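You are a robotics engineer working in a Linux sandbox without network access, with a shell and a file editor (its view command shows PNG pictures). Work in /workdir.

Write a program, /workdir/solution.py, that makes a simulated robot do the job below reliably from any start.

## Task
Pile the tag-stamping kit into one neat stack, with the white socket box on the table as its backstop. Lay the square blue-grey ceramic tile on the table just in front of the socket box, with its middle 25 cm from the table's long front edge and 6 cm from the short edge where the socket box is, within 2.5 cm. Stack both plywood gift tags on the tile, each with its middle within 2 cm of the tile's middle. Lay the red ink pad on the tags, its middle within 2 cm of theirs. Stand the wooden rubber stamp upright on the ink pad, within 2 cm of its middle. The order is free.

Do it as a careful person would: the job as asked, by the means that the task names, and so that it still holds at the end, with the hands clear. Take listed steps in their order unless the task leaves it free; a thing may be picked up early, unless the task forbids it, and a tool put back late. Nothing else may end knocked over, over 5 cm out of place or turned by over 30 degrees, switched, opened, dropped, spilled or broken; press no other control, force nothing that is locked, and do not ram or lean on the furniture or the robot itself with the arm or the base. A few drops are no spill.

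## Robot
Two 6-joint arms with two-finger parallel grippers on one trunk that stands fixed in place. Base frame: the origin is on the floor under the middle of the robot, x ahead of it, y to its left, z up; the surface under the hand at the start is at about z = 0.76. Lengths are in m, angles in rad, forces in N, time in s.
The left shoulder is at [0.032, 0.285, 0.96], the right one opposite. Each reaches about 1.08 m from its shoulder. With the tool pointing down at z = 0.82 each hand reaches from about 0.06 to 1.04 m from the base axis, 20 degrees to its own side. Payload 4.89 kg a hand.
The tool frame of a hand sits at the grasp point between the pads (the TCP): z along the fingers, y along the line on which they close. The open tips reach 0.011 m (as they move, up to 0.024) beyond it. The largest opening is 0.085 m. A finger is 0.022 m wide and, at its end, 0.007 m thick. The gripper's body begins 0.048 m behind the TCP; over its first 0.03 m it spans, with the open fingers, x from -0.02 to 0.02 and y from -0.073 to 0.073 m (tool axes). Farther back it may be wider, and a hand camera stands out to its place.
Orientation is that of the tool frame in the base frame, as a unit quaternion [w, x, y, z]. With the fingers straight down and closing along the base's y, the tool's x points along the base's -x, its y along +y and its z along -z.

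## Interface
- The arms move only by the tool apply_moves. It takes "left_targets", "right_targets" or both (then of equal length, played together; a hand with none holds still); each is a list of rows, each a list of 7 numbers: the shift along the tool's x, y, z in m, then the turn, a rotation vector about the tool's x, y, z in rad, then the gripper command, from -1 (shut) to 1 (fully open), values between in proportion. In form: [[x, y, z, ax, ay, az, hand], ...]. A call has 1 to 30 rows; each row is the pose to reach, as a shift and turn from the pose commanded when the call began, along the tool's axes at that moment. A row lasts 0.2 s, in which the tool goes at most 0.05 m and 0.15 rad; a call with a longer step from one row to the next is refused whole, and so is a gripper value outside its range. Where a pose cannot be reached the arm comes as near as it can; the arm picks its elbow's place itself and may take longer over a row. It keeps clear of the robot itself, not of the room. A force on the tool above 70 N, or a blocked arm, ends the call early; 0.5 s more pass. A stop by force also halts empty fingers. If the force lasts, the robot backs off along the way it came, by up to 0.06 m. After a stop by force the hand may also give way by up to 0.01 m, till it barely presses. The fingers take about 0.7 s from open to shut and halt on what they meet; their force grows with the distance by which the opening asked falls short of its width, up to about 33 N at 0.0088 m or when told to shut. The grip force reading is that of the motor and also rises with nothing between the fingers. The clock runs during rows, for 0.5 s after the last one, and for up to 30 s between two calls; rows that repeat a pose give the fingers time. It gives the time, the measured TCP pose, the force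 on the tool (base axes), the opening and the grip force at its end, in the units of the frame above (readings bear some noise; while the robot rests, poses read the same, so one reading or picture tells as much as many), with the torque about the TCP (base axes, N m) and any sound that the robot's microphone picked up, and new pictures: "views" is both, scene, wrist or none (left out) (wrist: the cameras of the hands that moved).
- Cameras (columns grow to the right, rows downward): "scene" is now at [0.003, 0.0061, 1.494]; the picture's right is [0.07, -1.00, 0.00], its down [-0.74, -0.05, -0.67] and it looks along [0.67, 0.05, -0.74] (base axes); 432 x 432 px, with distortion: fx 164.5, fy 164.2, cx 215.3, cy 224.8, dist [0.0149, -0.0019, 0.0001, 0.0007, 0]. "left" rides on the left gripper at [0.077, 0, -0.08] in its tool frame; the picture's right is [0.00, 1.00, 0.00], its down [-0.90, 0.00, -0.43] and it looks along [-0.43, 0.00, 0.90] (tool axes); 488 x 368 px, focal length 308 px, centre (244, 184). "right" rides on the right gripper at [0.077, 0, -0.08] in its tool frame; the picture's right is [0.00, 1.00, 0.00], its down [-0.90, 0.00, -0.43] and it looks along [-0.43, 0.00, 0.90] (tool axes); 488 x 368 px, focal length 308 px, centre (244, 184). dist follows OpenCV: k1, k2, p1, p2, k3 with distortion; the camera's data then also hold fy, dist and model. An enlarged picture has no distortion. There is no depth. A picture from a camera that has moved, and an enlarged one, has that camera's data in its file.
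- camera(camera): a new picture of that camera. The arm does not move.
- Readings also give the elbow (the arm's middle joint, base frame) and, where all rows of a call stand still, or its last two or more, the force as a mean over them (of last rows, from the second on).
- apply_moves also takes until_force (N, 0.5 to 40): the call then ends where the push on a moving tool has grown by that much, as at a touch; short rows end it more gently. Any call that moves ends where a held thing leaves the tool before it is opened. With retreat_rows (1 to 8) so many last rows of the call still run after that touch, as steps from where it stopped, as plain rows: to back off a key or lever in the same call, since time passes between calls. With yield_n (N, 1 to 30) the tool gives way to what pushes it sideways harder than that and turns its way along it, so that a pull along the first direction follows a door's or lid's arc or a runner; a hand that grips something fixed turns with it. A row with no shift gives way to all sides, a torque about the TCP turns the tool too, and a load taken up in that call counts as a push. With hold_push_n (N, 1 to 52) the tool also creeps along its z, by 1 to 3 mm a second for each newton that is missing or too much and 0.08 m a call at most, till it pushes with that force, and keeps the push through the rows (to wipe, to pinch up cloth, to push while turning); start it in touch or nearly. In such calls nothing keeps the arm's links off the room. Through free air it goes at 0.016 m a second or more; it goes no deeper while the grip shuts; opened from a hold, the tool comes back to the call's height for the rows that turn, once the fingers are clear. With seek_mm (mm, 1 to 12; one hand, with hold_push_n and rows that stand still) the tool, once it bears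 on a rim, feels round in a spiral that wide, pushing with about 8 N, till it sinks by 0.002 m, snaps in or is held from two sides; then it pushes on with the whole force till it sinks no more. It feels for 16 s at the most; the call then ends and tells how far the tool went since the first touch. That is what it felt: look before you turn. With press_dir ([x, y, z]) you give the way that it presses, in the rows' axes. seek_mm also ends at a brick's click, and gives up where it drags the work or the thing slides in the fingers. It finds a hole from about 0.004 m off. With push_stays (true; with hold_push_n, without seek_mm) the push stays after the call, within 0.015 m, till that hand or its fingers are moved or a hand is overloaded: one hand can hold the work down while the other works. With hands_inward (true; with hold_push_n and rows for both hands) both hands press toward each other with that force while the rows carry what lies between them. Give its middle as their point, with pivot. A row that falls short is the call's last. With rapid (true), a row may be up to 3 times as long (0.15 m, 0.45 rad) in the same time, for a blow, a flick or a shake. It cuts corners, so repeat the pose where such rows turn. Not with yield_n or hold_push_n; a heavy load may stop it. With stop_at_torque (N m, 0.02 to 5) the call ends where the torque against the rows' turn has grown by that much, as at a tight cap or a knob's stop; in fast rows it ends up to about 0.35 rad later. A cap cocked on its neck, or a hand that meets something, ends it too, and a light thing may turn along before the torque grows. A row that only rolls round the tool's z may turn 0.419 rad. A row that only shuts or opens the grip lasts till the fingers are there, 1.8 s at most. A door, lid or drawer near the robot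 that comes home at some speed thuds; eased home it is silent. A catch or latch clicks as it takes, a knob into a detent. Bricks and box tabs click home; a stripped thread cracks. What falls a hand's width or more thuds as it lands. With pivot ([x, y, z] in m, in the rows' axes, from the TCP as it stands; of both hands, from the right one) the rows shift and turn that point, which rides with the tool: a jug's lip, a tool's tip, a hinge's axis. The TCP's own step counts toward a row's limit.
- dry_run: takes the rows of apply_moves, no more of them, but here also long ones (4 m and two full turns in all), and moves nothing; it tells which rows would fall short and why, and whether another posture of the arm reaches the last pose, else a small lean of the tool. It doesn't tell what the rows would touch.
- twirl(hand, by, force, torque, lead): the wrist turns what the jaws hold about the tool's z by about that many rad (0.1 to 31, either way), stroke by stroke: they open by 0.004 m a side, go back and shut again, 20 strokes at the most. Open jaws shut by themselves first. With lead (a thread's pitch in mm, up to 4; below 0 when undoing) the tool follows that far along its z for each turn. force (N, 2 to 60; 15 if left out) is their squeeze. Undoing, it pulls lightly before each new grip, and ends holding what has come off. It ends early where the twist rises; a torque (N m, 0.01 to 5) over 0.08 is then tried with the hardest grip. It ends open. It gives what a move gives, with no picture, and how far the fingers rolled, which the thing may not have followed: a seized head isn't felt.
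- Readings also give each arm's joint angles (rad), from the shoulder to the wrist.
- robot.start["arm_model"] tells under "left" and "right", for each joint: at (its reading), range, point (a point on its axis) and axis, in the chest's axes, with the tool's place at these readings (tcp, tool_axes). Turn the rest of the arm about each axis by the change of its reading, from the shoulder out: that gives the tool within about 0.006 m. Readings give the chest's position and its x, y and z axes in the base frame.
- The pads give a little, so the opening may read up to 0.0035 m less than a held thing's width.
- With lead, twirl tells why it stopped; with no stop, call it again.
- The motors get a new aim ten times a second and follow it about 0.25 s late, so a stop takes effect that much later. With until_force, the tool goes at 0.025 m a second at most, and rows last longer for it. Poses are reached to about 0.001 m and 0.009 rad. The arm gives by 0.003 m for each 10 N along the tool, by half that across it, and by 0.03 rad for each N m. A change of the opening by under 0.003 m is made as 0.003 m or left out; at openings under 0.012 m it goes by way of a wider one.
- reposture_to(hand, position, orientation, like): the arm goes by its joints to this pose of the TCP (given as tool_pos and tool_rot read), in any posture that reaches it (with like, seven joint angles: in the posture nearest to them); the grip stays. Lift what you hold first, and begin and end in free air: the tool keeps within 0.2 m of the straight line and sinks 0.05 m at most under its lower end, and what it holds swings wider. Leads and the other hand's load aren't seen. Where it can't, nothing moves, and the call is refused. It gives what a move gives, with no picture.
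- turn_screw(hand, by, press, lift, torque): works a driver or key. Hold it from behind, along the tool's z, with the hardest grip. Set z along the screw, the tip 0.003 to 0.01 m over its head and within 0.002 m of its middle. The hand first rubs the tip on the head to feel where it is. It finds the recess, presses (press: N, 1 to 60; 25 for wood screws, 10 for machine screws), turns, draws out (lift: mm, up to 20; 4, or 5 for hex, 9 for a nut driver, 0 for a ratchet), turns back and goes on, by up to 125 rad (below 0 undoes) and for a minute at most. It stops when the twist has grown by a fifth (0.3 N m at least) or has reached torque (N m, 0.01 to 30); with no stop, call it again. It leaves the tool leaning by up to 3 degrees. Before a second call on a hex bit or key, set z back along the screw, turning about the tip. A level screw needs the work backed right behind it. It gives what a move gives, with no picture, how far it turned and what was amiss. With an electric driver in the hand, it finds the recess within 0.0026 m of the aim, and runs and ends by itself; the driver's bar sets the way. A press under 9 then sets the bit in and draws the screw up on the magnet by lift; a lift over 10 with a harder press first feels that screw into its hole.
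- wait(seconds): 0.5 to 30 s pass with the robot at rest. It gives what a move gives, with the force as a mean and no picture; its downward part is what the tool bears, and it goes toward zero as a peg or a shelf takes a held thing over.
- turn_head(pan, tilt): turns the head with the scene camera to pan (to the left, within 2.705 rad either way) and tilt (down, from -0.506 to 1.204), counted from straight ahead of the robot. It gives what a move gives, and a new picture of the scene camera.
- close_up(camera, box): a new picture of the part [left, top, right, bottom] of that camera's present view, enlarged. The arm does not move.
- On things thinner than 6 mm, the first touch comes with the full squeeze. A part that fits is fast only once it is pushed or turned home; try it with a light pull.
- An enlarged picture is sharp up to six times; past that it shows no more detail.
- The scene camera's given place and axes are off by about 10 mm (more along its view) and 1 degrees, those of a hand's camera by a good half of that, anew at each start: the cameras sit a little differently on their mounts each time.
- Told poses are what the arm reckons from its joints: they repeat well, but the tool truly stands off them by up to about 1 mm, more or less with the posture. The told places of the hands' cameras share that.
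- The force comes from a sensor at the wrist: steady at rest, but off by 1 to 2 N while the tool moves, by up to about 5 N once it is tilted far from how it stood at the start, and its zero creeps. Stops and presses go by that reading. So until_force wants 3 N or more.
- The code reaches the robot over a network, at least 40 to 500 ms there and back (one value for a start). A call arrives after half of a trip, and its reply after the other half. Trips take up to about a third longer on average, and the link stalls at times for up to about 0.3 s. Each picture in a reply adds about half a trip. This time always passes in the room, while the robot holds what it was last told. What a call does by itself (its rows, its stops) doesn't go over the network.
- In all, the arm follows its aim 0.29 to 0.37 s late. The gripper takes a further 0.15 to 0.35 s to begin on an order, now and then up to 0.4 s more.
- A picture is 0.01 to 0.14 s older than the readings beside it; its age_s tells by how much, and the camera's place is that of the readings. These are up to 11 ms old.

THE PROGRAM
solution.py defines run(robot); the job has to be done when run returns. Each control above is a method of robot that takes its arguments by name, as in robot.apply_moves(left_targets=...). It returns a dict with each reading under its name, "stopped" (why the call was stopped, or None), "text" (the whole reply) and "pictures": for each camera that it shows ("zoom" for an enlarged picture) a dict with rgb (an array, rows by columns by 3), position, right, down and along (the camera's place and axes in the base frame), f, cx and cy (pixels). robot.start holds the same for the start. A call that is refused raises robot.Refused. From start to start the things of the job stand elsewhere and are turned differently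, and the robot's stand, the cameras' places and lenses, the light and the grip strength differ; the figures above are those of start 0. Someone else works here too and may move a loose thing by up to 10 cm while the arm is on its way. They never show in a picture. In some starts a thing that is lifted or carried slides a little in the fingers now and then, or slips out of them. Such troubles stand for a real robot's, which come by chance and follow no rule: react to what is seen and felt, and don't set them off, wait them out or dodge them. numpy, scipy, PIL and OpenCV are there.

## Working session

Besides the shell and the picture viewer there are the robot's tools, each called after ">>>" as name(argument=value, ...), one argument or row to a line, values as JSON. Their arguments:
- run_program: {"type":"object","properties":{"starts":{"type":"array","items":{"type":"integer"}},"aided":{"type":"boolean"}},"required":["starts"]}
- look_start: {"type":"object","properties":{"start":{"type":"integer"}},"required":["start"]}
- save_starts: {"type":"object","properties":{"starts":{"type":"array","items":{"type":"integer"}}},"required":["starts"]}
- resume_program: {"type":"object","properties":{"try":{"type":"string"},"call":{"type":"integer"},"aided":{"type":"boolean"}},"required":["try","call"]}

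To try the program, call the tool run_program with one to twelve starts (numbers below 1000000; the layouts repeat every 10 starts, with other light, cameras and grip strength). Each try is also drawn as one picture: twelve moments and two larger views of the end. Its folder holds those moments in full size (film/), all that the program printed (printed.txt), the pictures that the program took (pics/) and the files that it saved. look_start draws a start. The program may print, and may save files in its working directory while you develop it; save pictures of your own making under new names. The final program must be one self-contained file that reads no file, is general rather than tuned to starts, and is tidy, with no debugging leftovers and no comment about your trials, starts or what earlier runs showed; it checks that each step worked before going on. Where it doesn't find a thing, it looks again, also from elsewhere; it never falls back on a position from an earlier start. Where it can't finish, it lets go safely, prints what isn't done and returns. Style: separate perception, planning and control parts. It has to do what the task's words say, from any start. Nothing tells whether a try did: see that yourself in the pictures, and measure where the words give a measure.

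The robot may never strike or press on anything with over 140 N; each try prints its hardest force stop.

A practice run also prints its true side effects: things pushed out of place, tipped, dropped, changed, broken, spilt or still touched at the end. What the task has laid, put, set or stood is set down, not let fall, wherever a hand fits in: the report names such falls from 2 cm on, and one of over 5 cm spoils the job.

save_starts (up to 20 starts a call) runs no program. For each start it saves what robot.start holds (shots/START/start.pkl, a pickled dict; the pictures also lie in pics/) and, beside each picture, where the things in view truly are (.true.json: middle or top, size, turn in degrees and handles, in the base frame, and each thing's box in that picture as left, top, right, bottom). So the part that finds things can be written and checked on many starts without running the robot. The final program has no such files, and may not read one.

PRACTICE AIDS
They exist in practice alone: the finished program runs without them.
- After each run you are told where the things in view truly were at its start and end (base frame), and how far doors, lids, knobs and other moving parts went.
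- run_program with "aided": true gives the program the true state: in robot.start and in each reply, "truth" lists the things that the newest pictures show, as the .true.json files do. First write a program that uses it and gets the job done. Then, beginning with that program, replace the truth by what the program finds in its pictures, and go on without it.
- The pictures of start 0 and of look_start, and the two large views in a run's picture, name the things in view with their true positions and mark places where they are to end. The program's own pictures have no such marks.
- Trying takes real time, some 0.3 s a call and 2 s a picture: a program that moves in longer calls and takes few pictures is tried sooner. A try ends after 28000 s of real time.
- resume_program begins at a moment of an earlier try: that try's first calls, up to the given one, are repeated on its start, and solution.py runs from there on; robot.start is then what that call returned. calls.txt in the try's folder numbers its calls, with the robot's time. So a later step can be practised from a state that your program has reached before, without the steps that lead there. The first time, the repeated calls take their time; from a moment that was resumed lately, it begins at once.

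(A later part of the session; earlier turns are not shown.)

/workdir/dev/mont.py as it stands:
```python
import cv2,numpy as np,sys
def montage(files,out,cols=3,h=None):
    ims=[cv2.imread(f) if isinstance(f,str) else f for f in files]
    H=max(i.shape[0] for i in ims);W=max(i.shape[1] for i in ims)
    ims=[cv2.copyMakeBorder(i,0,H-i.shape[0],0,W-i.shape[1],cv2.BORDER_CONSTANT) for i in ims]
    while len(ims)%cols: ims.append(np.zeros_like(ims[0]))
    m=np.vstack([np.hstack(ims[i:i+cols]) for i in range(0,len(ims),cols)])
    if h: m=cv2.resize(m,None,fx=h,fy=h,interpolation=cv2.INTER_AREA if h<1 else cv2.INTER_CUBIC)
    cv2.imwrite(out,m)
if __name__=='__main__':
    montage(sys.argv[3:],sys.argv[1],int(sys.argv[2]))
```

```bash
cd /workdir && ls -la . src dev runs && cat src/a_common.py
```

```text
.:
total 56
drwxr-xr-x  9 agent agent 4096 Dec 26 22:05 .
drwxr-xr-x 22 root  root  4096 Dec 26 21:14 ..
drwxr-xr-x  2 agent agent 4096 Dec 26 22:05 dev
-rw-r--r--  1 agent agent  390 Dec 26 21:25 mont.py
drwxr-xr-x  2 agent agent 4096 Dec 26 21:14 pics
drwxr-xr-x  9 agent agent 4096 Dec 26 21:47 runs
drwxr-xr-x 22 agent agent 4096 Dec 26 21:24 shots
-rw-r--r--  1 agent agent 6058 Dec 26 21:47 solution.py
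drwxr-xr-x  2 agent agent 4096 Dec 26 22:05 src
drwxr-xr-x  3 agent agent 4096 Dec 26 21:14 start0
-rw-r--r--  1 agent agent  976 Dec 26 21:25 tru.py
drwxr-xr-x  2 agent agent 4096 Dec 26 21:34 viz

dev:
total 80
drwxr-xr-x 2 agent agent 4096 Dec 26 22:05 .
drwxr-xr-x 9 agent agent 4096 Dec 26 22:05 ..
-rw-r--r-- 1 agent agent  573 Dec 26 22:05 build.py
-rw-r--r-- 1 agent agent  625 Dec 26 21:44 chroma.py
-rw-r--r-- 1 agent agent 2266 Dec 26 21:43 col.py
-rw-r--r-- 1 agent agent 1642 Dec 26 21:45 cord.py
-rw-r--r-- 1 agent agent 1965 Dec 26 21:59 cord2.py
-rw-r--r-- 1 agent agent 1564 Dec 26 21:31 e1.py
-rw-r--r-- 1 agent agent 4626 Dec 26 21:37 e2.py
-rw-r--r-- 1 agent agent 4261 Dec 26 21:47 e3.py
-rw-r--r-- 1 agent agent 1797 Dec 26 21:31 exp_base.py
-rw-r--r-- 1 agent agent  958 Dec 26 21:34 g.py
-rw-r--r-- 1 agent agent  568 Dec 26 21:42 lg.py
-rw-r--r-- 1 agent agent 3621 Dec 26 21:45 meas.py
-rw-r--r-- 1 agent agent  629 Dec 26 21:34 mont.py
-rw-r--r-- 1 agent agent 2465 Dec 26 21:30 reach0.py
-rw-r--r-- 1 agent agent  580 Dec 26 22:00 side.py
-rw-r--r-- 1 agent agent 2465 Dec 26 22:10 t_survey.py

runs:
total 36
drwxr-xr-x 9 agent agent 4096 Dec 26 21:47 .
drwxr-xr-x 9 agent agent 4096 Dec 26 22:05 ..
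drwxr-xr-x 3 agent agent 4096 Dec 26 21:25 002_start1
drwxr-xr-x 4 agent agent 4096 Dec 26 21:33 003_start0
drwxr-xr-x 4 agent agent 4096 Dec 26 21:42 004_start0
drwxr-xr-x 4 agent agent 4096 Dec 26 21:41 004_start3
drwxr-xr-x 4 agent agent 4096 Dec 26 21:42 004_start5
drwxr-xr-x 4 agent agent 4096 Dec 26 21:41 004_start7
drwxr-xr-x 4 agent agent 4096 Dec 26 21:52 005_start9

src:
total 48
drwxr-xr-x 2 agent agent  4096 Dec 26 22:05 .
drwxr-xr-x 9 agent agent  4096 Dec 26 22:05 ..
-rw-r--r-- 1 agent agent  7576 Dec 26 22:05 a_common.py
-rw-r--r-- 1 agent agent 17120 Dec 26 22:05 b_vision.py
-rw-r--r-- 1 agent agent  9980 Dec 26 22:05 c_scene.py
"""Pile the tag-stamping kit into one stack in front of the socket box.

Perception keeps a model of the table, the kit and the clutter.  Planning
picks the next move from that model.  Control carries moves out by touch.
The job looks, plans and acts in turn until the model shows the whole stack.

A thing's pose is a 4 x 4 matrix with its origin in the middle of its foot.
A tool pose is [x, y, z, heading, lean]: the fingers close across the
heading, and a positive lean tips them forward along it.
"""
import itertools
from dataclasses import dataclass, replace
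from functools import lru_cache

import cv2
import numpy as np
from scipy import ndimage
from scipy.optimize import least_squares
from scipy.spatial.transform import Rotation

# ======================================================================
# Shared geometry: the task, the kit and the robot
# ======================================================================

GOAL = np.array([0.06, 0.25])  # from the short edge and from the front edge
WORK_AREA = np.array([0.80, 0.50])  # the part of the table that is mapped
NOMINAL_TABLE_HEIGHT = 0.76
UP = np.array([0.0, 0.0, 1.0])


def wrap(angle, period=2 * np.pi):
    return (angle + period / 2) % period - period / 2


def direction(angle):
    return np.array([np.cos(angle), np.sin(angle), 0.0])


def bearing(vector):
    return float(np.arctan2(vector[1], vector[0]))


def rigid(position=(0, 0, 0), turn=(0, 0, 0)):
    """The transform with this shift and rotation vector."""
    pose = np.eye(4)
    pose[:3, :3] = cv2.Rodrigues(np.array(turn, float))[0]
    pose[:3, 3] = position
    return pose


def transform(pose, points):
    return points @ pose[:3, :3].T + pose[:3, 3]


def moved(pose, shift=(0, 0, 0), yaw=0.0):
    """The pose shifted, and turned about the vertical through its origin."""
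    result = rigid(turn=yaw * UP) @ pose
    result[:3, 3] = pose[:3, 3] + shift
    return result


def prism(polygon, bottom, top):
    return np.array([(x, y, z) for z in (bottom, top) for x, y in polygon])


def slab(length, width, bottom, top):
    signs = np.array([(1, 1), (1, -1), (-1, -1), (-1, 1)])
    return prism(signs * (length / 2, width / 2), bottom, top)


def lathed(*rings):
    """The vertices of a round body with these (radius, height) rings."""
    angles = np.linspace(0, 2 * np.pi, 16, endpoint=False)
    return np.array([radius * direction(angle) + height * UP
                     for radius, height in rings for angle in angles])


@dataclass(frozen=True, eq=False)
class Kind:
    name: str
    size: tuple  # length, width, height
    colour: str  # the colour map in which it shows
    shown: tuple  # the convex parts that have this colour
    solid: tuple  # the convex parts that take up room
    period: float  # the turn after which it can be gripped the same way
    tip_rise: float  # how far above its foot the fingertips hold it
    max_lean: float
    max_offset: float  # of the grip from its middle


TILE_BODY = slab(0.075, 0.075, 0, 0.006)
TAG_BODY = prism([(0.045, 0.025), (0.045, -0.025), (-0.033, -0.025),
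                  (-0.045, -0.013), (-0.045, 0.013), (-0.033, 0.025)], 0, 0.003)
PAD_FELT = slab(0.077, 0.046, 0.012, 0.014)
STAMP_HANDLE = (lathed((0.0065, 0.017), (0.006, 0.041)),
                lathed((0.006, 0.040), (0.0125, 0.053), (0.0105, 0.064)))

TILE = Kind("tile", (0.075, 0.075, 0.006), "blue", (TILE_BODY,), (TILE_BODY,),
            np.pi / 2, 0.0005, np.radians(30), 0.02)
TAG = Kind("gift tag", (0.09, 0.05, 0.003), "wood", (TAG_BODY,), (TAG_BODY,),
           np.pi, 0.0, np.radians(20), 0.02)
PAD = Kind("ink pad", (0.09, 0.06, 0.015), "red", (PAD_FELT,),
           (slab(0.09, 0.06, 0, 0.015),), np.pi, 0.0015, np.radians(50), 0.03)
STAMP = Kind("stamp", (0.05, 0.026, 0.065), "wood",
             (slab(0.05, 0.026, 0.005, 0.0175),) + STAMP_HANDLE,
             (slab(0.05, 0.026, 0, 0.0175),) + STAMP_HANDLE,
             np.pi, 0.002, np.radians(50), 0.01)
LAYERS = (TILE, TAG, TAG, PAD, STAMP)


@dataclass(eq=False)
class Thing:
    kind: Kind
    pose: np.ndarray
    lost: bool = False  # its pose is only where it was last known to be

    @property
    def vertices(self):
        return transform(self.pose, np.vstack(self.kind.solid))

    @property
    def middle(self):
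        return transform(self.pose, self.kind.size[2] / 2 * UP)

    @property
    def yaw(self):
        return bearing(self.pose[:, 0])

    @property
    def upright(self):
        return self.pose[2, 2] > 0.7

    @property
    def bottom(self):
        return self.vertices[:, 2].min()

    @property
    def top(self):
        return self.vertices[:, 2].max()

    @property
    def footprint(self):
        return cv2.convexHull(self.vertices[:, :2].astype(np.float32))

    def distance(self, other):
        return float(np.linalg.norm((self.middle - other.middle)[:2]))

    def overlap(self, other):
        """The share of its footprint that it has in common with another."""
        area, _ = cv2.intersectConvexConvex(self.footprint * 1000, other.footprint * 1000)
        return area / cv2.contourArea(self.footprint * 1000)

    def lies_on(self, other):
        return self.bottom > other.bottom + 0.001 and self.overlap(other) > 0.02


@dataclass
class Table:
    """The table top, from the corner of the front edge and the short edge."""
    corner: np.ndarray
    along: np.ndarray
    inward: np.ndarray

    @property
    def height(self):
        return self.corner[2]

    @property
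    def axes(self):
        return np.array([self.along, self.inward, UP])

    def point(self, along, inward, height=0.0):
        return self.corner + np.array([along, inward, height]) @ self.axes

    def coordinates(self, points):
        return (points - self.corner) @ self.axes.T

    def holds(self, points, border=0.0):
        flat = self.coordinates(points)[..., :2]
        return np.all((flat > border) & (flat < WORK_AREA - border), axis=-1)


MAX_OPENING = 0.085
FINGER_WIDTH = 0.022
CAMERA_IN_TOOL = np.array([0.077, 0.0, -0.08])


def tip_reach(opening):
    """How far the fingertips stand beyond the TCP at this opening."""
    return float(np.interp(opening, [0.025, 0.035, 0.05, 0.06, 0.075, 0.085],
                           [0.024, 0.023, 0.0209, 0.0189, 0.0145, 0.011]))


def hand_boxes(opening):
    """The hand as (low corner, high corner) boxes in the tool frame."""
    half, tip = opening / 2, tip_reach(opening)
    finger = [((-0.011, half, tip - 0.038), (0.011, half + 0.007, tip)),
              ((-0.011, half, tip - 0.045), (0.011, half + 0.014, tip - 0.004)),
              ((-0.02, half, -0.06), (0.02, half + 0.032, tip - 0.04))]
    mirrored = [((x0, -y1, z0), (x1, -y0, z1)) for (x0, y0, z0), (x1, y1, z1) in finger]
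    body = [((-0.02, -0.073, -0.1), (0.02, 0.073, -0.048)),
            ((-0.04, -0.04, -0.2), (0.04, 0.04, -0.07)),
            ((-0.058, -0.02, -0.125), (-0.03, 0.02, -0.068)),
            ((0.06, -0.016, -0.12), (0.105, 0.016, -0.074))]
    return finger + mirrored + body


def tool_axes(poses):
    """The rotation matrix of one tool pose, or of each of several."""
    heading, lean = poses[..., 3], poses[..., 4]
    ch, sh, cl, sl = np.cos(heading), np.sin(heading), np.cos(lean), np.sin(lean)
    rows = [[-ch * cl, -sh, ch * sl], [-sh * cl, ch, sh * sl], [-sl, 0 * sl, -cl]]
    return np.moveaxis(np.array(rows), (0, 1), (-2, -1))


def tool_matrix(pose):
    matrix = rigid(pose[:3])
    matrix[:3, :3] = tool_axes(pose)
    return matrix


def shifted(pose, shift):
    return pose + np.r_[shift, 0, 0]
```

```bash
cd /workdir && cat src/b_vision.py
```

```text
# ======================================================================
# Perception: what one picture shows
# ======================================================================

def ramp(values, low, high):
    return np.clip((values - low) / (high - low), 0, 1).astype(np.float32)


def sample(image, pixels, outside=0.0):
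    """Image values at an N x M array of pixel positions."""
    return cv2.remap(image.astype(np.float32, copy=False), pixels.astype(np.float32), None,
                     cv2.INTER_LINEAR, borderValue=outside)


def widen(mask, pixels):
    disc = cv2.getStructuringElement(cv2.MORPH_ELLIPSE, (2 * pixels + 1,) * 2)
    return cv2.dilate(mask.astype(np.uint8), disc) > 0


@dataclass(eq=False)
class Camera:
    mount: np.ndarray  # the true camera frame in the told one
    cast: np.ndarray = None  # the table's colour ratios in this camera


class View:
    """A picture with its geometry, and its colours relative to the table's.

    The colours are log(red / green), log(blue / green) and log(green).
    """

    def __init__(self, picture, camera, table=None, hand=None):
        self.camera = camera
        self.told = rigid(picture["position"])
        self.told[:3, :3] = np.array([picture[axis] for axis in ("right", "down", "along")]).T
        self.focal = picture["f"]
        self.centre = np.array([picture["cx"], picture["cy"]]) - 0.5
        rgb = cv2.GaussianBlur(picture["rgb"].astype(np.float32), (0, 0), 0.7)
        self.shape = rgb.shape[:2]
        self.fingers = self._hand_mask(*hand) if hand else np.zeros(self.shape, bool)
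        self.on_table = np.ones(self.shape, bool)
        if table:
            pixels = np.dstack(np.meshgrid(*map(np.arange, self.shape[::-1])))
            self.on_table = table.holds(self.onto_plane(pixels, table.height))
        red, green, blue = cv2.split(np.log(rgb + 4))
        colours = np.dstack([red - green, blue - green, green])
        colours -= self._table_colour(colours, remember=table is not None)
        self._make_maps(*cv2.split(colours), saturated=rgb.max(axis=2) > 245)

    def _hand_mask(self, tool, opening):
        mask = np.zeros(self.shape, np.uint8)
        for low, high in hand_boxes(opening)[:6]:
            corners = transform(tool, np.array(list(itertools.product(*zip(low, high)))))
            cv2.fillConvexPoly(mask, cv2.convexHull(self.project(corners).astype(np.int32)), 1)
        return widen(mask, 3)

    def _table_colour(self, colours, remember):
        chosen = colours[self.on_table & ~self.fingers]
        if len(chosen) < 2000:
            chosen = colours[~self.fingers]
        if self.camera.cast is None:
            colour = np.median(chosen, axis=0)
            self.camera.cast = colour[:2] if remember else None
            return colour
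        alike = np.abs(chosen[:, :2] - self.camera.cast).max(axis=1) < 0.06
        if alike.sum() < 2000:
            return np.r_[self.camera.cast, np.percentile(chosen[:, 2], 75)].astype(np.float32)
        return np.median(chosen[alike], axis=0)

    def _make_maps(self, red, blue, light, saturated):
        wood = ramp(-blue, 0.03, 0.19) * ramp(blue, -0.75, -0.6) * ramp(red, -0.12, -0.06)
        orange = ramp(red - 0.1 * light, 0.11, 0.16)
        self.maps = {
            "blue": ramp(-red, 0.0, 0.11) * ramp(red, -0.3, -0.22)
            * ramp(-np.abs(blue - 0.01), -0.14, -0.08) * ramp(light, -0.9, -0.6),
            "wood": wood * ramp(light, -1.9, -1.5),
            "red": ramp(red, 0.08, 0.45) * ramp(blue, -0.22, -0.12),
            "rim": ramp(-blue, 0.0, 0.35),
            "off table": ramp(-blue, 0.0, 0.12),
        }
        self.cues = {TILE: self.maps["blue"], TAG: self.maps["wood"] * (1 - orange),
                     PAD: self.maps["red"], STAMP: self.maps["wood"] * orange}
        dark = light < -0.9
        covered = dark | (self.maps["wood"] > 0.7) | (self.maps["red"] > 0.5)
        self.blind = {TILE: self.fingers | covered | saturated | (light > 0.3),
                      TAG: self.fingers | dark, PAD: self.fingers, STAMP: self.fingers}
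        self.foreign = (light < -0.55) | (np.hypot(red, blue) > 0.22)

    @property
    def pose(self):
        return self.told @ self.camera.mount

    def project(self, points):
        pose = self.pose
        local = (points - pose[:3, 3]) @ pose[:3, :3]
        return self.focal * local[..., :2] / np.maximum(local[..., 2:], 0.01) + self.centre

    def onto_plane(self, pixels, height):
        pose = self.pose
        rays = (pixels - self.centre) / self.focal @ pose[:3, :2].T + pose[:3, 2]
        return pose[:3, 3] + rays * (height - pose[2, 3]) / np.minimum(rays[..., 2:], -0.01)

    def scale(self, point):
        """Pixels per metre at this point."""
        pose = self.pose
        return self.focal / max((point - pose[:3, 3]) @ pose[:3, 2], 0.05)

    def hulls(self, pose, parts):
        return [cv2.convexHull(self.project(transform(pose, part)).astype(np.float32))
                for part in parts]

    def silhouette(self, things, solid=True):
        mask = np.zeros(self.shape, np.uint8)
        for thing in things:
            for hull in self.hulls(thing.pose, thing.kind.solid if solid else thing.kind.shown):
                cv2.fillConvexPoly(mask, np.round(hull).astype(np.int32), 1)
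        return mask > 0


@dataclass
class Edges:
    """Points of a model's outline, and the pixels at which they show."""
    view: View
    points: np.ndarray
    normals: np.ndarray
    pixels: np.ndarray
    visible: float  # the share of the outline that nothing hides
    found: float  # the share of that at which an edge shows

    def errors(self, pose):
        shown = self.view.project(transform(pose, self.points))
        return np.sum((shown - self.pixels) * self.normals, axis=1)


def outline(view, thing):
    """Points on a thing's outline (in its own frame) and their outward normals."""
    hulls = view.hulls(thing.pose, thing.kind.shown)
    points, normals = [], []
    for index, part in enumerate(thing.kind.shown):
        shown = view.project(transform(thing.pose, part))
        ring = cv2.convexHull(shown.astype(np.float32), returnPoints=False).ravel()
        others = hulls[:index] + hulls[index + 1:]
        for first, second in zip(ring, np.roll(ring, -1)):
            run = shown[second] - shown[first]
            count = max(1, round(np.linalg.norm(part[second] - part[first]) / 0.004))
            for share in (np.arange(count) + 0.5) / count:
                pixel = tuple(shown[first] + share * run)
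                if all(cv2.pointPolygonTest(hull, pixel, False) < 0 for hull in others):
                    points.append(part[first] + share * (part[second] - part[first]))
                    normals.append((run[1], -run[0]))
    normals = np.array(normals)
    return np.array(points), normals / (np.linalg.norm(normals, axis=1, keepdims=True) + 1e-9)


def find_edges(view, pose, points, normals, colour, blind, reach):
    """Search along each normal, within reach pixels, for where a colour ends."""
    expected = view.project(transform(pose, points))
    steps = np.arange(-np.ceil(reach) - 2, np.ceil(reach) + 2.1, 0.5)
    probes = expected[:, None] + steps[:, None] * normals[:, None]
    profile, hidden = sample(colour, probes), sample(blind, probes, 1.0) > 0.2
    hidden = ndimage.maximum_filter1d(hidden, 9, axis=1)[:, 4:-4]
    drop = np.where(hidden, 0, profile[:, :-8] - profile[:, 8:])
    steps = steps[4:-4]
    best = np.argmax(drop * (1 - 0.4 * np.abs(steps) / steps[-1]), axis=1)
    peak = drop[np.arange(len(best)), best]
    near = np.abs(steps - steps[best, None]) <= 2.5
    weights = np.maximum(drop - 0.6 * peak[:, None], 0) * near + 1e-9
    offsets = weights @ steps / weights.sum(axis=1)
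    good, clear = peak > 0.35, ~hidden[:, len(steps) // 2]
    pixels = expected + offsets[:, None] * normals
    return Edges(view, points[good], normals[good], pixels[good],
                 clear.mean(), (good & clear).sum() / max(clear.sum(), 1))


def thing_edges(view, thing, blind, reach):
    return find_edges(view, thing.pose, *outline(view, thing),
                      view.maps[thing.kind.colour], blind, reach)


def align(view, thing, blind, vary, spread):
    """The thing with its outline fitted to the picture.

    vary(pose, change) applies the free parameters; spread is how far each
    may be expected to be off.
    """
    scale, start = view.scale(thing.middle), thing.pose
    change = np.zeros(len(spread))
    for reach in (0.007, 0.004, 0.002, 0.0015):
        edges = thing_edges(view, thing, blind, max(reach * scale, 2))
        if len(edges.points) < 8:
            break
        change = least_squares(
            lambda x: np.r_[edges.errors(vary(start, x)), x / spread], change,
            x_scale=spread, loss="cauchy", f_scale=max(0.3 * reach * scale, 0.7), max_nfev=15).x
        thing = replace(thing, pose=vary(start, change))
    return thing


def align_resting(view, thing, blind):
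    return align(view, thing, blind, lambda pose, x: moved(pose, (x[0], x[1], 0), x[2]),
                 np.array([0.01, 0.01, 0.2]))


def likeness(view, thing, blind):
    """How well the picture bears a thing out: 0 to 1, or None if it is hidden."""
    scale = view.scale(thing.middle)
    edges = thing_edges(view, thing, blind, max(0.0012 * scale, 1))
    inside = view.silhouette([thing], solid=False) & ~blind
    if edges.visible < 0.3 or inside.sum() < 30:
        return None
    return edges.found * float(np.mean(view.maps[thing.kind.colour][inside] > 0.4))


def resting_poses(kind, height):
    """The ways in which a thing of this kind may rest on a level surface."""
    turn = 2 * np.pi if kind is TAG else kind.period
    poses = [rigid(height * UP, yaw * UP) for yaw in np.arange(0, turn - 0.01, np.pi / 18)]
    if kind is STAMP:
        fallen = rigid((0, kind.size[2] / 2, height + kind.size[1] / 2), (np.pi / 2, 0, 0))
        poses += [rigid(turn=yaw * UP) @ fallen for yaw in np.arange(0, 6.28, np.pi / 12)]
    return poses


def match_blob(view, kind, blob, blind, height):
    """The resting pose whose silhouette best covers a blob of the kind's colour."""
    rows, columns = np.nonzero(blob)
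    level = height + kind.size[2] / 2
    anchor = view.onto_plane(np.array([columns.mean(), rows.mean()]), level)
    zoom = min(1.0, 600 / view.scale(anchor))
    pad = int(0.075 * view.scale(anchor) * zoom) + 4
    corner = np.array([columns.min(), rows.min()]) * zoom - pad - 3
    size = (np.array([np.ptp(columns), np.ptp(rows)]) * zoom).astype(int) + 2 * pad + 7
    evidence = np.where(blind, 0, 2 * view.cues[kind] - 1).astype(np.float32)
    evidence = cv2.warpAffine(evidence, np.c_[np.eye(2) * zoom, -corner], tuple(map(int, size)))
    best = (0.0, None)
    for pose in resting_poses(kind, height):
        pose = moved(pose, (anchor[0], anchor[1], 0))
        stencil = np.zeros((2 * pad + 1, 2 * pad + 1), np.uint8)
        for hull in view.hulls(pose, kind.shown):
            hull = (hull - view.project(anchor)) * zoom + pad
            cv2.fillConvexPoly(stencil, np.round(hull * 8).astype(np.int32), 1, shift=3)
        stencil = (stencil - 1.5 * (widen(stencil, 2) > stencil)).astype(np.float32)
        _, score, _, place = cv2.minMaxLoc(cv2.matchTemplate(evidence, stencil, cv2.TM_CCORR))
        score /= np.abs(stencil).sum() + 1
        if score > best[0]:
            shift = view.onto_plane((corner + place + pad) / zoom, level) - anchor
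            best = (score, Thing(kind, moved(pose, shift)))
    return best[1] if best[0] > 0.15 else None


def detect(view, kind, table, blind, settle=lambda thing: thing):
    """The things of one kind in a picture, as (likeness, thing), best first."""
    found = []
    for _ in range(LAYERS.count(kind)):
        cue = ((view.cues[kind] > 0.5) & ~blind).astype(np.uint8)
        cue = cv2.morphologyEx(cue, cv2.MORPH_OPEN, np.ones((3, 3), np.uint8))
        count, labels, stats, centres = cv2.connectedComponentsWithStats(cue)
        options = []
        for label in 1 + np.argsort(-stats[1:count, cv2.CC_STAT_AREA]):
            place = view.onto_plane(centres[label], table.height + kind.size[2] / 2)
            area = stats[label, cv2.CC_STAT_AREA] / view.scale(place) ** 2
            share = area / (kind.size[0] * kind.size[1])
            if not (0.08 < share < 5 and table.holds(place)) or len(options) > 3:
                continue
            thing = match_blob(view, kind, labels == label, blind, table.height)
            if thing is None or not table.holds(thing.middle):
                continue
            variants = [settle(thing)]
            if kind is TAG:
                variants.append(replace(variants[0], pose=moved(variants[0].pose, yaw=np.pi)))
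            fits = [align_resting(view, align_resting(view, v, blind), blind) for v in variants]
            options.append(max(((likeness(view, fit, blind) or 0, fit) for fit in fits),
                               key=lambda option: option[0]))
        best = max(options, key=lambda option: option[0], default=(0, None))
        if best[0] < GOOD_LIKENESS:
            break
        found.append(best)
        blind = blind | widen(view.silhouette([best[1]]), 1)
    return found


GOOD_LIKENESS = 0.5


def find_table(view, height):
    """The table corner within reach, from the two edges that meet there."""
    cell, count, side = 0.006, 400, 100
    grid = (np.dstack(np.meshgrid(np.arange(count), np.arange(count))) - count / 2) * cell
    best = (0.0, None)
    for yaw in np.radians(np.arange(0, 360, 1.5)):
        first, second = direction(yaw), direction(yaw + np.pi / 2)
        points = (0.8, 0, height) + grid @ np.array([first, second])
        off = sample(view.maps["off table"], view.project(points), np.nan)
        off = ndimage.shift(off, 0, order=0)
        steps = [np.nan_to_num(np.roll(off, 2, axis) - np.roll(off, -1, axis)) for axis in (0, 1)]
        runs = [cv2.blur(steps[0], (side, 1), anchor=(0, 0)),
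                cv2.blur(steps[1], (1, side), anchor=(0, 0))]
        inside = cv2.blur(np.nan_to_num(off), (side, side), anchor=(0, 0))
        score = np.sqrt(np.maximum(runs[0], 0) * np.maximum(runs[1], 0)) - inside
        score[np.linalg.norm(points[..., :2], axis=2) > 1.1] = 0
        row, column = np.unravel_index(np.argmax(score), score.shape)
        if score[row, column] > best[0]:
            far = int(0.85 / cell)
            first_is_long = (steps[0][row - 1:row + 3, column + far:].max(axis=0).sum()
                             > steps[1][row + far:, column - 1:column + 3].max(axis=1).sum())
            axes = (first, second) if first_is_long else (second, first)
            best = (score[row, column], Table(points[row, column], *axes))
    return best[1] if best[0] > 0.25 else None


def table_edges(view, table, reach):
    """Where the table's wooden rim meets its top, relative to the corner."""
    points, normals = [], []
    for run, inward, length in ((table.along, table.inward, 0.8), (table.inward, table.along, 0.3)):
        if (view.pose[:3, 3] - table.corner) @ inward < -0.05:
            line = np.arange(0.01, length, 0.01)[:, None] * run
            ends = view.project(table.corner + line[[0, len(line) // 3]])
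            normal = (ends[1] - ends[0])[::-1] * (1, -1)
            normal *= np.sign(normal @ (ends[0] - view.project(table.corner + 0.02 * inward)))
            points += list(line)
            normals += [normal / np.linalg.norm(normal)] * len(line)
    if not points:
        return None
    return find_edges(view, rigid(table.corner), np.array(points), np.array(normals),
                      1 - view.maps["rim"], view.fingers, reach * view.scale(table.corner))


def find_in_hand(view, thing, tool):
    """Where a held thing now is, after any slide or turn in the fingers."""
    blind = view.blind[thing.kind] if thing.kind is not TILE else view.fingers
    pivot = tool @ rigid((0, 0, 0.015))
    back = np.linalg.inv(pivot)

    def vary(pose, x):
        return pivot @ rigid(x[:3], x[3:]) @ back @ pose

    def contrast(change):
        guess = replace(thing, pose=vary(thing.pose, change))
        points, normals = outline(view, guess)
        probes = view.project(transform(guess.pose, points))[:, None] + normals[:, None] * [[-7], [7]]
        inner, outer = sample(view.maps[thing.kind.colour], probes).T
        seen = sample(blind, probes, 1.0).max(axis=1) < 0.5
        return np.sum((inner - outer)[seen]) / (seen.sum() + 10) - np.abs(change) @ [2, 2, 4, 0, 0.1, 0.1]

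    change = np.zeros(6)
    choices = {0: np.arange(-0.03, 0.031, 0.003), 2: np.arange(0, 0.016, 0.003),
               4: np.arange(-0.5, 0.51, 0.1), 5: np.arange(-0.35, 0.36, 0.07)}
    for axis, values in list(choices.items()) * 2:
        change = max((np.where(np.arange(6) == axis, value, change) for value in values), key=contrast)
    guess = replace(thing, pose=vary(thing.pose, change))
    fit = align(view, guess, blind, vary, np.array([0.01, 0.002, 0.002, 0.01, 0.05, 0.05]))
    return fit if (likeness(view, fit, blind) or 0) > 0.35 else None
```

```bash
cd /workdir && cat src/c_scene.py && cat dev/build.py dev/t_survey.py
```

```text
# ======================================================================
# Perception: the model of the scene
# ======================================================================

VOXEL = 0.004
VOXEL_LEVELS = 18


def adjust(table, sightings, rims, height_spread):
    """Fit camera mounts, things and table to the edges seen in all views.

    Cameras and things are changed in place; the new table is returned.
    """
    cameras = list({id(e.view.camera): e.view.camera for e in rims + [e for _, e in sightings]}.values())
    things = list({id(thing): thing for thing, _ in sightings}.values())
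    poses = [thing.pose for thing in things]
    mounts = [np.r_[c.mount[:3, 3], cv2.Rodrigues(c.mount[:3, :3])[0].ravel()] for c in cameras]
    spread = np.r_[np.tile([0.007] * 3 + [0.014] * 3, len(cameras)),
                   np.tile([0.05, 0.05, 0.5], len(things) + 1), height_spread]
    split = 6 * len(cameras)

    def apply(x):
        for camera, mount in zip(cameras, x[:split].reshape(-1, 6)):
            camera.mount = rigid(mount[:3], mount[3:])
        *changes, top = x[split:-1].reshape(-1, 3)
        for thing, pose, change in zip(things, poses, changes):
            thing.pose = moved(pose, (change[0], change[1], x[-1]), change[2])
        return rigid(table.corner + (top[0], top[1], x[-1]), top[2] * UP)

    def errors(x):
        top = apply(x)
        return np.concatenate([edges.errors(thing.pose) for thing, edges in sightings]
                              + [edges.errors(top) for edges in rims] + [x / spread])

    start = np.r_[np.concatenate(mounts), np.zeros(len(spread) - split)]
    top = apply(least_squares(errors, start, x_scale=spread, loss="soft_l1", f_scale=0.6,
                              max_nfev=25).x)
    return Table(top[:3, 3], top[:3, :3] @ table.along, top[:3, :3] @ table.inward)


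class Scene:
    """What is known of the table, the kit and everything else on the table."""

    def __init__(self, table):
        self.table = table
        self.things = []
        self.clutter = None  # voxels over the work area, by along, inward and height

    # ---- the first survey

    def survey(self, views, overview):
        """Find the kit in several views, and learn how the cameras really sit."""
        singles = self._group(views, (TILE, PAD, STAMP), 0.06)
        if singles:
            self.table = adjust(self.table, singles, [], 0.003)
        self.table = find_table(overview, self.table.height) or self.table
        sightings = self._group(views, (TILE, TAG, PAD, STAMP), 0.025)
        self.table = adjust(self.table, sightings, self._rims(views, 0.015), 0.003)
        self.things = list({id(thing): thing for thing, _ in sightings}.values())
        self.refine(views, self.table.height, 0.003)

    def refine(self, views, height, height_spread):
        """Fit everything anew to the survey's views, given the table's height."""
        rise = (height - self.table.height) * UP
        self.table = replace(self.table, corner=self.table.corner + rise)
        for thing in self.things:
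            thing.pose = moved(thing.pose, rise)
        for reach in (0.006, 0.003):
            sightings = []
            for view, thing in itertools.product(views, self.things):
                blind = self._blind(view, thing)
                fit = align_resting(view, thing, blind)
                if (likeness(view, fit, blind) or 0) > GOOD_LIKENESS and fit.distance(thing) < 0.01:
                    sightings.append((thing, thing_edges(view, fit, blind, 2)))
            self.table = adjust(self.table, sightings, self._rims(views, reach), height_spread)
        self._carve(views)

    def _group(self, views, kinds, radius):
        """Detect things in each view; keep those that the views agree on most."""
        sightings = []
        for kind in kinds:
            groups = []
            for view in views:
                for score, thing in detect(view, kind, self.table, view.blind[kind]):
                    group = min(groups, key=lambda g: g[0][1].distance(thing), default=None)
                    if group is None or group[0][1].distance(thing) > radius:
                        group = []
                        groups.append(group)
                    group.append((score, thing, view))
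            groups.sort(key=lambda g: -sum(score for score, _, _ in g))
            for group in groups[:LAYERS.count(kind)]:
                first = max(group, key=lambda entry: entry[0] * entry[2].scale(entry[1].middle))[1]
                for _, thing, view in group:
                    turns = round(wrap(first.yaw - thing.yaw) / kind.period)
                    if thing.upright == first.upright and (thing.upright or turns == 0):
                        thing = replace(thing, pose=moved(thing.pose, yaw=turns * kind.period))
                        sightings.append((first, thing_edges(view, thing, view.blind[kind], 2)))
        return sightings

    def _rims(self, views, reach):
        return [e for e in (table_edges(view, self.table, reach) for view in views) if e]

    def _carve(self, views):
        """Mark the room in which some view shows clutter and none shows the table."""
        shape = (*np.round(WORK_AREA / VOXEL).astype(int), VOXEL_LEVELS)
        cells = (np.moveaxis(np.indices(shape), 0, -1) + 0.5) * VOXEL
        points = (self.table.corner + cells @ self.table.axes).reshape(shape[0], -1, 3)
        free, taken = np.zeros(points.shape[:2], bool), np.zeros(points.shape[:2], int)
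        for view in views:
            margin = max(1, round(0.003 * view.scale(self.table.point(*GOAL))))
            kit = widen(view.silhouette(self.things), margin)
            foreign = view.foreign & ~kit & ~view.fingers
            bare = ~widen(view.foreign | view.fingers, margin) & ~view.silhouette(
                [thing for thing in self.things if thing.kind is STAMP])
            pixels = view.project(points)
            free |= sample(bare, pixels) > 0.5
            taken += sample(widen(foreign, margin) & view.on_table, pixels) > 0.5
        self.clutter = ((taken >= 2) & ~free).reshape(shape)

    # ---- keeping track

    def missing(self):
        """The kinds of the kit's things whose place is not known."""
        wanted = list(LAYERS)
        for thing in self.things:
            if not thing.lost:
                wanted.remove(thing.kind)
        return wanted

    def settled(self, thing, ignoring=None):
        """The thing lowered or raised onto whatever lies under its middle."""
        floor = self.table.height
        spot = tuple(thing.middle[:2])
        for other in self.things:
            if other is ignoring or other.lost or other.kind is STAMP:
                continue
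            if cv2.pointPolygonTest(other.footprint, spot, False) > 0:
                if LAYERS.index(other.kind) <= LAYERS.index(thing.kind):
                    floor = max(floor, other.top)
        return replace(thing, pose=moved(thing.pose, (floor - thing.bottom) * UP))

    def update(self, view, held=None):
        """Bring the kit's poses up to date; return the things that the view shows."""
        placed = [t for t in self.things if t is not held and not t.lost]
        seen, gone = [], []
        for thing in sorted(placed, key=lambda t: -t.top):
            if any(o.lies_on(thing) and thing.overlap(o) > 0.8 for o in seen):
                continue
            blind = self._blind(view, thing, [o for o in placed + [held] if o not in gone])
            fit = align_resting(view, thing, blind)
            score = likeness(view, fit, blind)
            if score is not None and score >= GOOD_LIKENESS:
                seen.append(thing)
                if view.scale(fit.middle) > 1000 or fit.distance(thing) > 0.006:
                    thing.pose = fit.pose
            elif score is not None:
                gone.append(thing)
        for kind in (STAMP, PAD, TAG, TILE):
            self._relocate(view, kind, seen, gone, held)
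        return seen

    def _relocate(self, view, kind, seen, gone, held):
        """Give any thing that shows in a new place to one that has left its own."""
        mine = [t for t in self.things if t.kind is kind and t is not held]
        twin_on_twin = [t for t in mine if t in seen and any(t.lies_on(o) for o in mine)]
        candidates = [t for t in mine if t not in seen] + twin_on_twin
        unknown = LAYERS.count(kind) - sum(t.kind is kind for t in self.things)
        if not candidates and not unknown:
            return
        explained = widen(view.silhouette(seen + ([held] if held else [])), 2)
        for _, found in detect(view, kind, self.table, view.blind[kind] | explained):
            options = [t for t in candidates if t.lost or t.distance(found) < 0.16]
            thing = min(options, default=None, key=lambda t: (
                not (t.lost or t in gone), -round(t.top, 3), t.distance(found)))
            if unknown and not (thing and thing.distance(found) < 0.02):
                thing, unknown = Thing(kind, found.pose), unknown - 1
                self.things.append(thing)
            elif thing is None:
                continue
            else:
                candidates.remove(thing)
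            rested = self.settled(found, thing)
            ray = view.onto_plane(view.project(found.middle), rested.middle[2]) - rested.middle
            rested = replace(rested, pose=moved(rested.pose, ray))
            thing.pose = align_resting(view, rested, view.blind[kind] | explained).pose
            thing.lost = False
            if thing not in seen:
                seen.append(thing)

    def _blind(self, view, thing, others=None):
        """The pixels that tell nothing of a thing, since something hides it there."""
        others = [o for o in (self.things if others is None else others)
                  if o and o is not thing and not o.lost and o.top > thing.top + 0.001]
        return view.blind[thing.kind] | widen(view.silhouette(others), 2)


import glob,sys
def source(): return ''.join(open(f).read() for f in sorted(glob.glob('/workdir/src/*.py')))
def module():
    import types
    open('/tmp/sol_mod.py','w').write(source())
    import importlib.util
    spec=importlib.util.spec_from_file_location('sol_mod','/tmp/sol_mod.py');m=importlib.util.module_from_spec(spec);sys.modules['sol_mod']=m;spec.loader.exec_module(m);return m
if __name__=='__main__':
    s=source().rstrip()+'\n'
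    for extra in sys.argv[1:]: s+='\n\n'+open(f'/workdir/dev/{extra}.py').read()
    open('/workdir/solution.py','w').write(s)
import sys,pickle,time,numpy as np,cv2
from build import module
from mont import montage
S=module()
from scipy.spatial.transform import Rotation
def mkview(e,cams,table):
    r=e['r'];(c,p),=r['pictures'].items()
    if c in('zoom','scene'): return S.View(p,cams['scene'],table)
    return S.View(p,cams[c],table,(tool_of(p),r.get(c+'_width',.085)))
def tool_of(p):
    M=np.array([p['right'],p['down'],p['along']]).T@np.array([[0,1,0],[-.9025,0,-.4307],[-.4307,0,.9025]])
    T=np.eye(4);T[:3,:3]=M;T[:3,3]=p['position']-M@[.077,0,-.08];return T
def errs(things,T):
    out=[]
    nm={'tile':'drip tile','gift tag':'plywood gift tag','ink pad':'ink pad','stamp':'rubber stamp'}
    for t in things:
        c=[x for x in T if x['name']==nm[t.kind.name]]
        if not c: out.append(t.kind.name+' ?');continue
        x=min(c,key=lambda x:np.linalg.norm(x['centre']-t.middle))
        out.append('%s %s %.1f'%(t.kind.name,((t.middle-x['centre'])*1000).round(1),np.degrees(S.wrap(t.yaw-np.radians(x['yaw']),t.kind.period))))
    return ' | '.join(out)
def survey(run):
    L=pickle.load(open(f'runs/{run}/log.pkl','rb'))
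    cams={c:S.Camera(np.eye(4)) for c in('scene','left','right')}
    t0=time.time();table=S.find_table(mkview(L[2],cams,None),.76)
    T=[t for e in L[:9] for t in e['r']['truth']];tb=[t for t in T if 'table' in t['name']][0]
    C=np.array(tb['top'])-np.array([.7+.385,.7-.385,0])*.70711
    print(run,'coarse',(table.corner-C).round(4),table.along.round(3),table.inward.round(3),round(time.time()-t0,1))
    views=[mkview(e,cams,table) for e in L[3:9]+[L[2]]]
    sc=S.Scene(table);sc.survey(views,views[-1]);print('  z',sc.table.height.round(4),errs(sc.things,T),round(time.time()-t0,1))
    sc.refine(views,.76,.0003);print('  ',(sc.table.corner-C).round(4),round(np.degrees(S.bearing(sc.table.along)),2),errs(sc.things,T),round(time.time()-t0,1))
    return L,cams,sc,views
def draw(view,things,rgb):
    im=np.ascontiguousarray(rgb[...,::-1])
    for t in things:
        for h in view.hulls(t.pose,t.kind.shown): cv2.polylines(im,[np.round(h*8).astype('i4')],True,(0,255,0),1,cv2.LINE_AA,3)
    return im
if __name__=='__main__':
    ims=[]
    for run in sys.argv[1:]:
        L,cams,sc,views=survey(run)
        top=(sc.clutter*np.arange(1,19)).max(2)
        ims.append(cv2.resize(cv2.applyColorMap((top*14).astype('u1'),cv2.COLORMAP_TURBO).transpose(1,0,2)[::-1,::-1],None,fx=3,fy=3,interpolation=0))
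    montage(ims,'viz/a.png',2)
```

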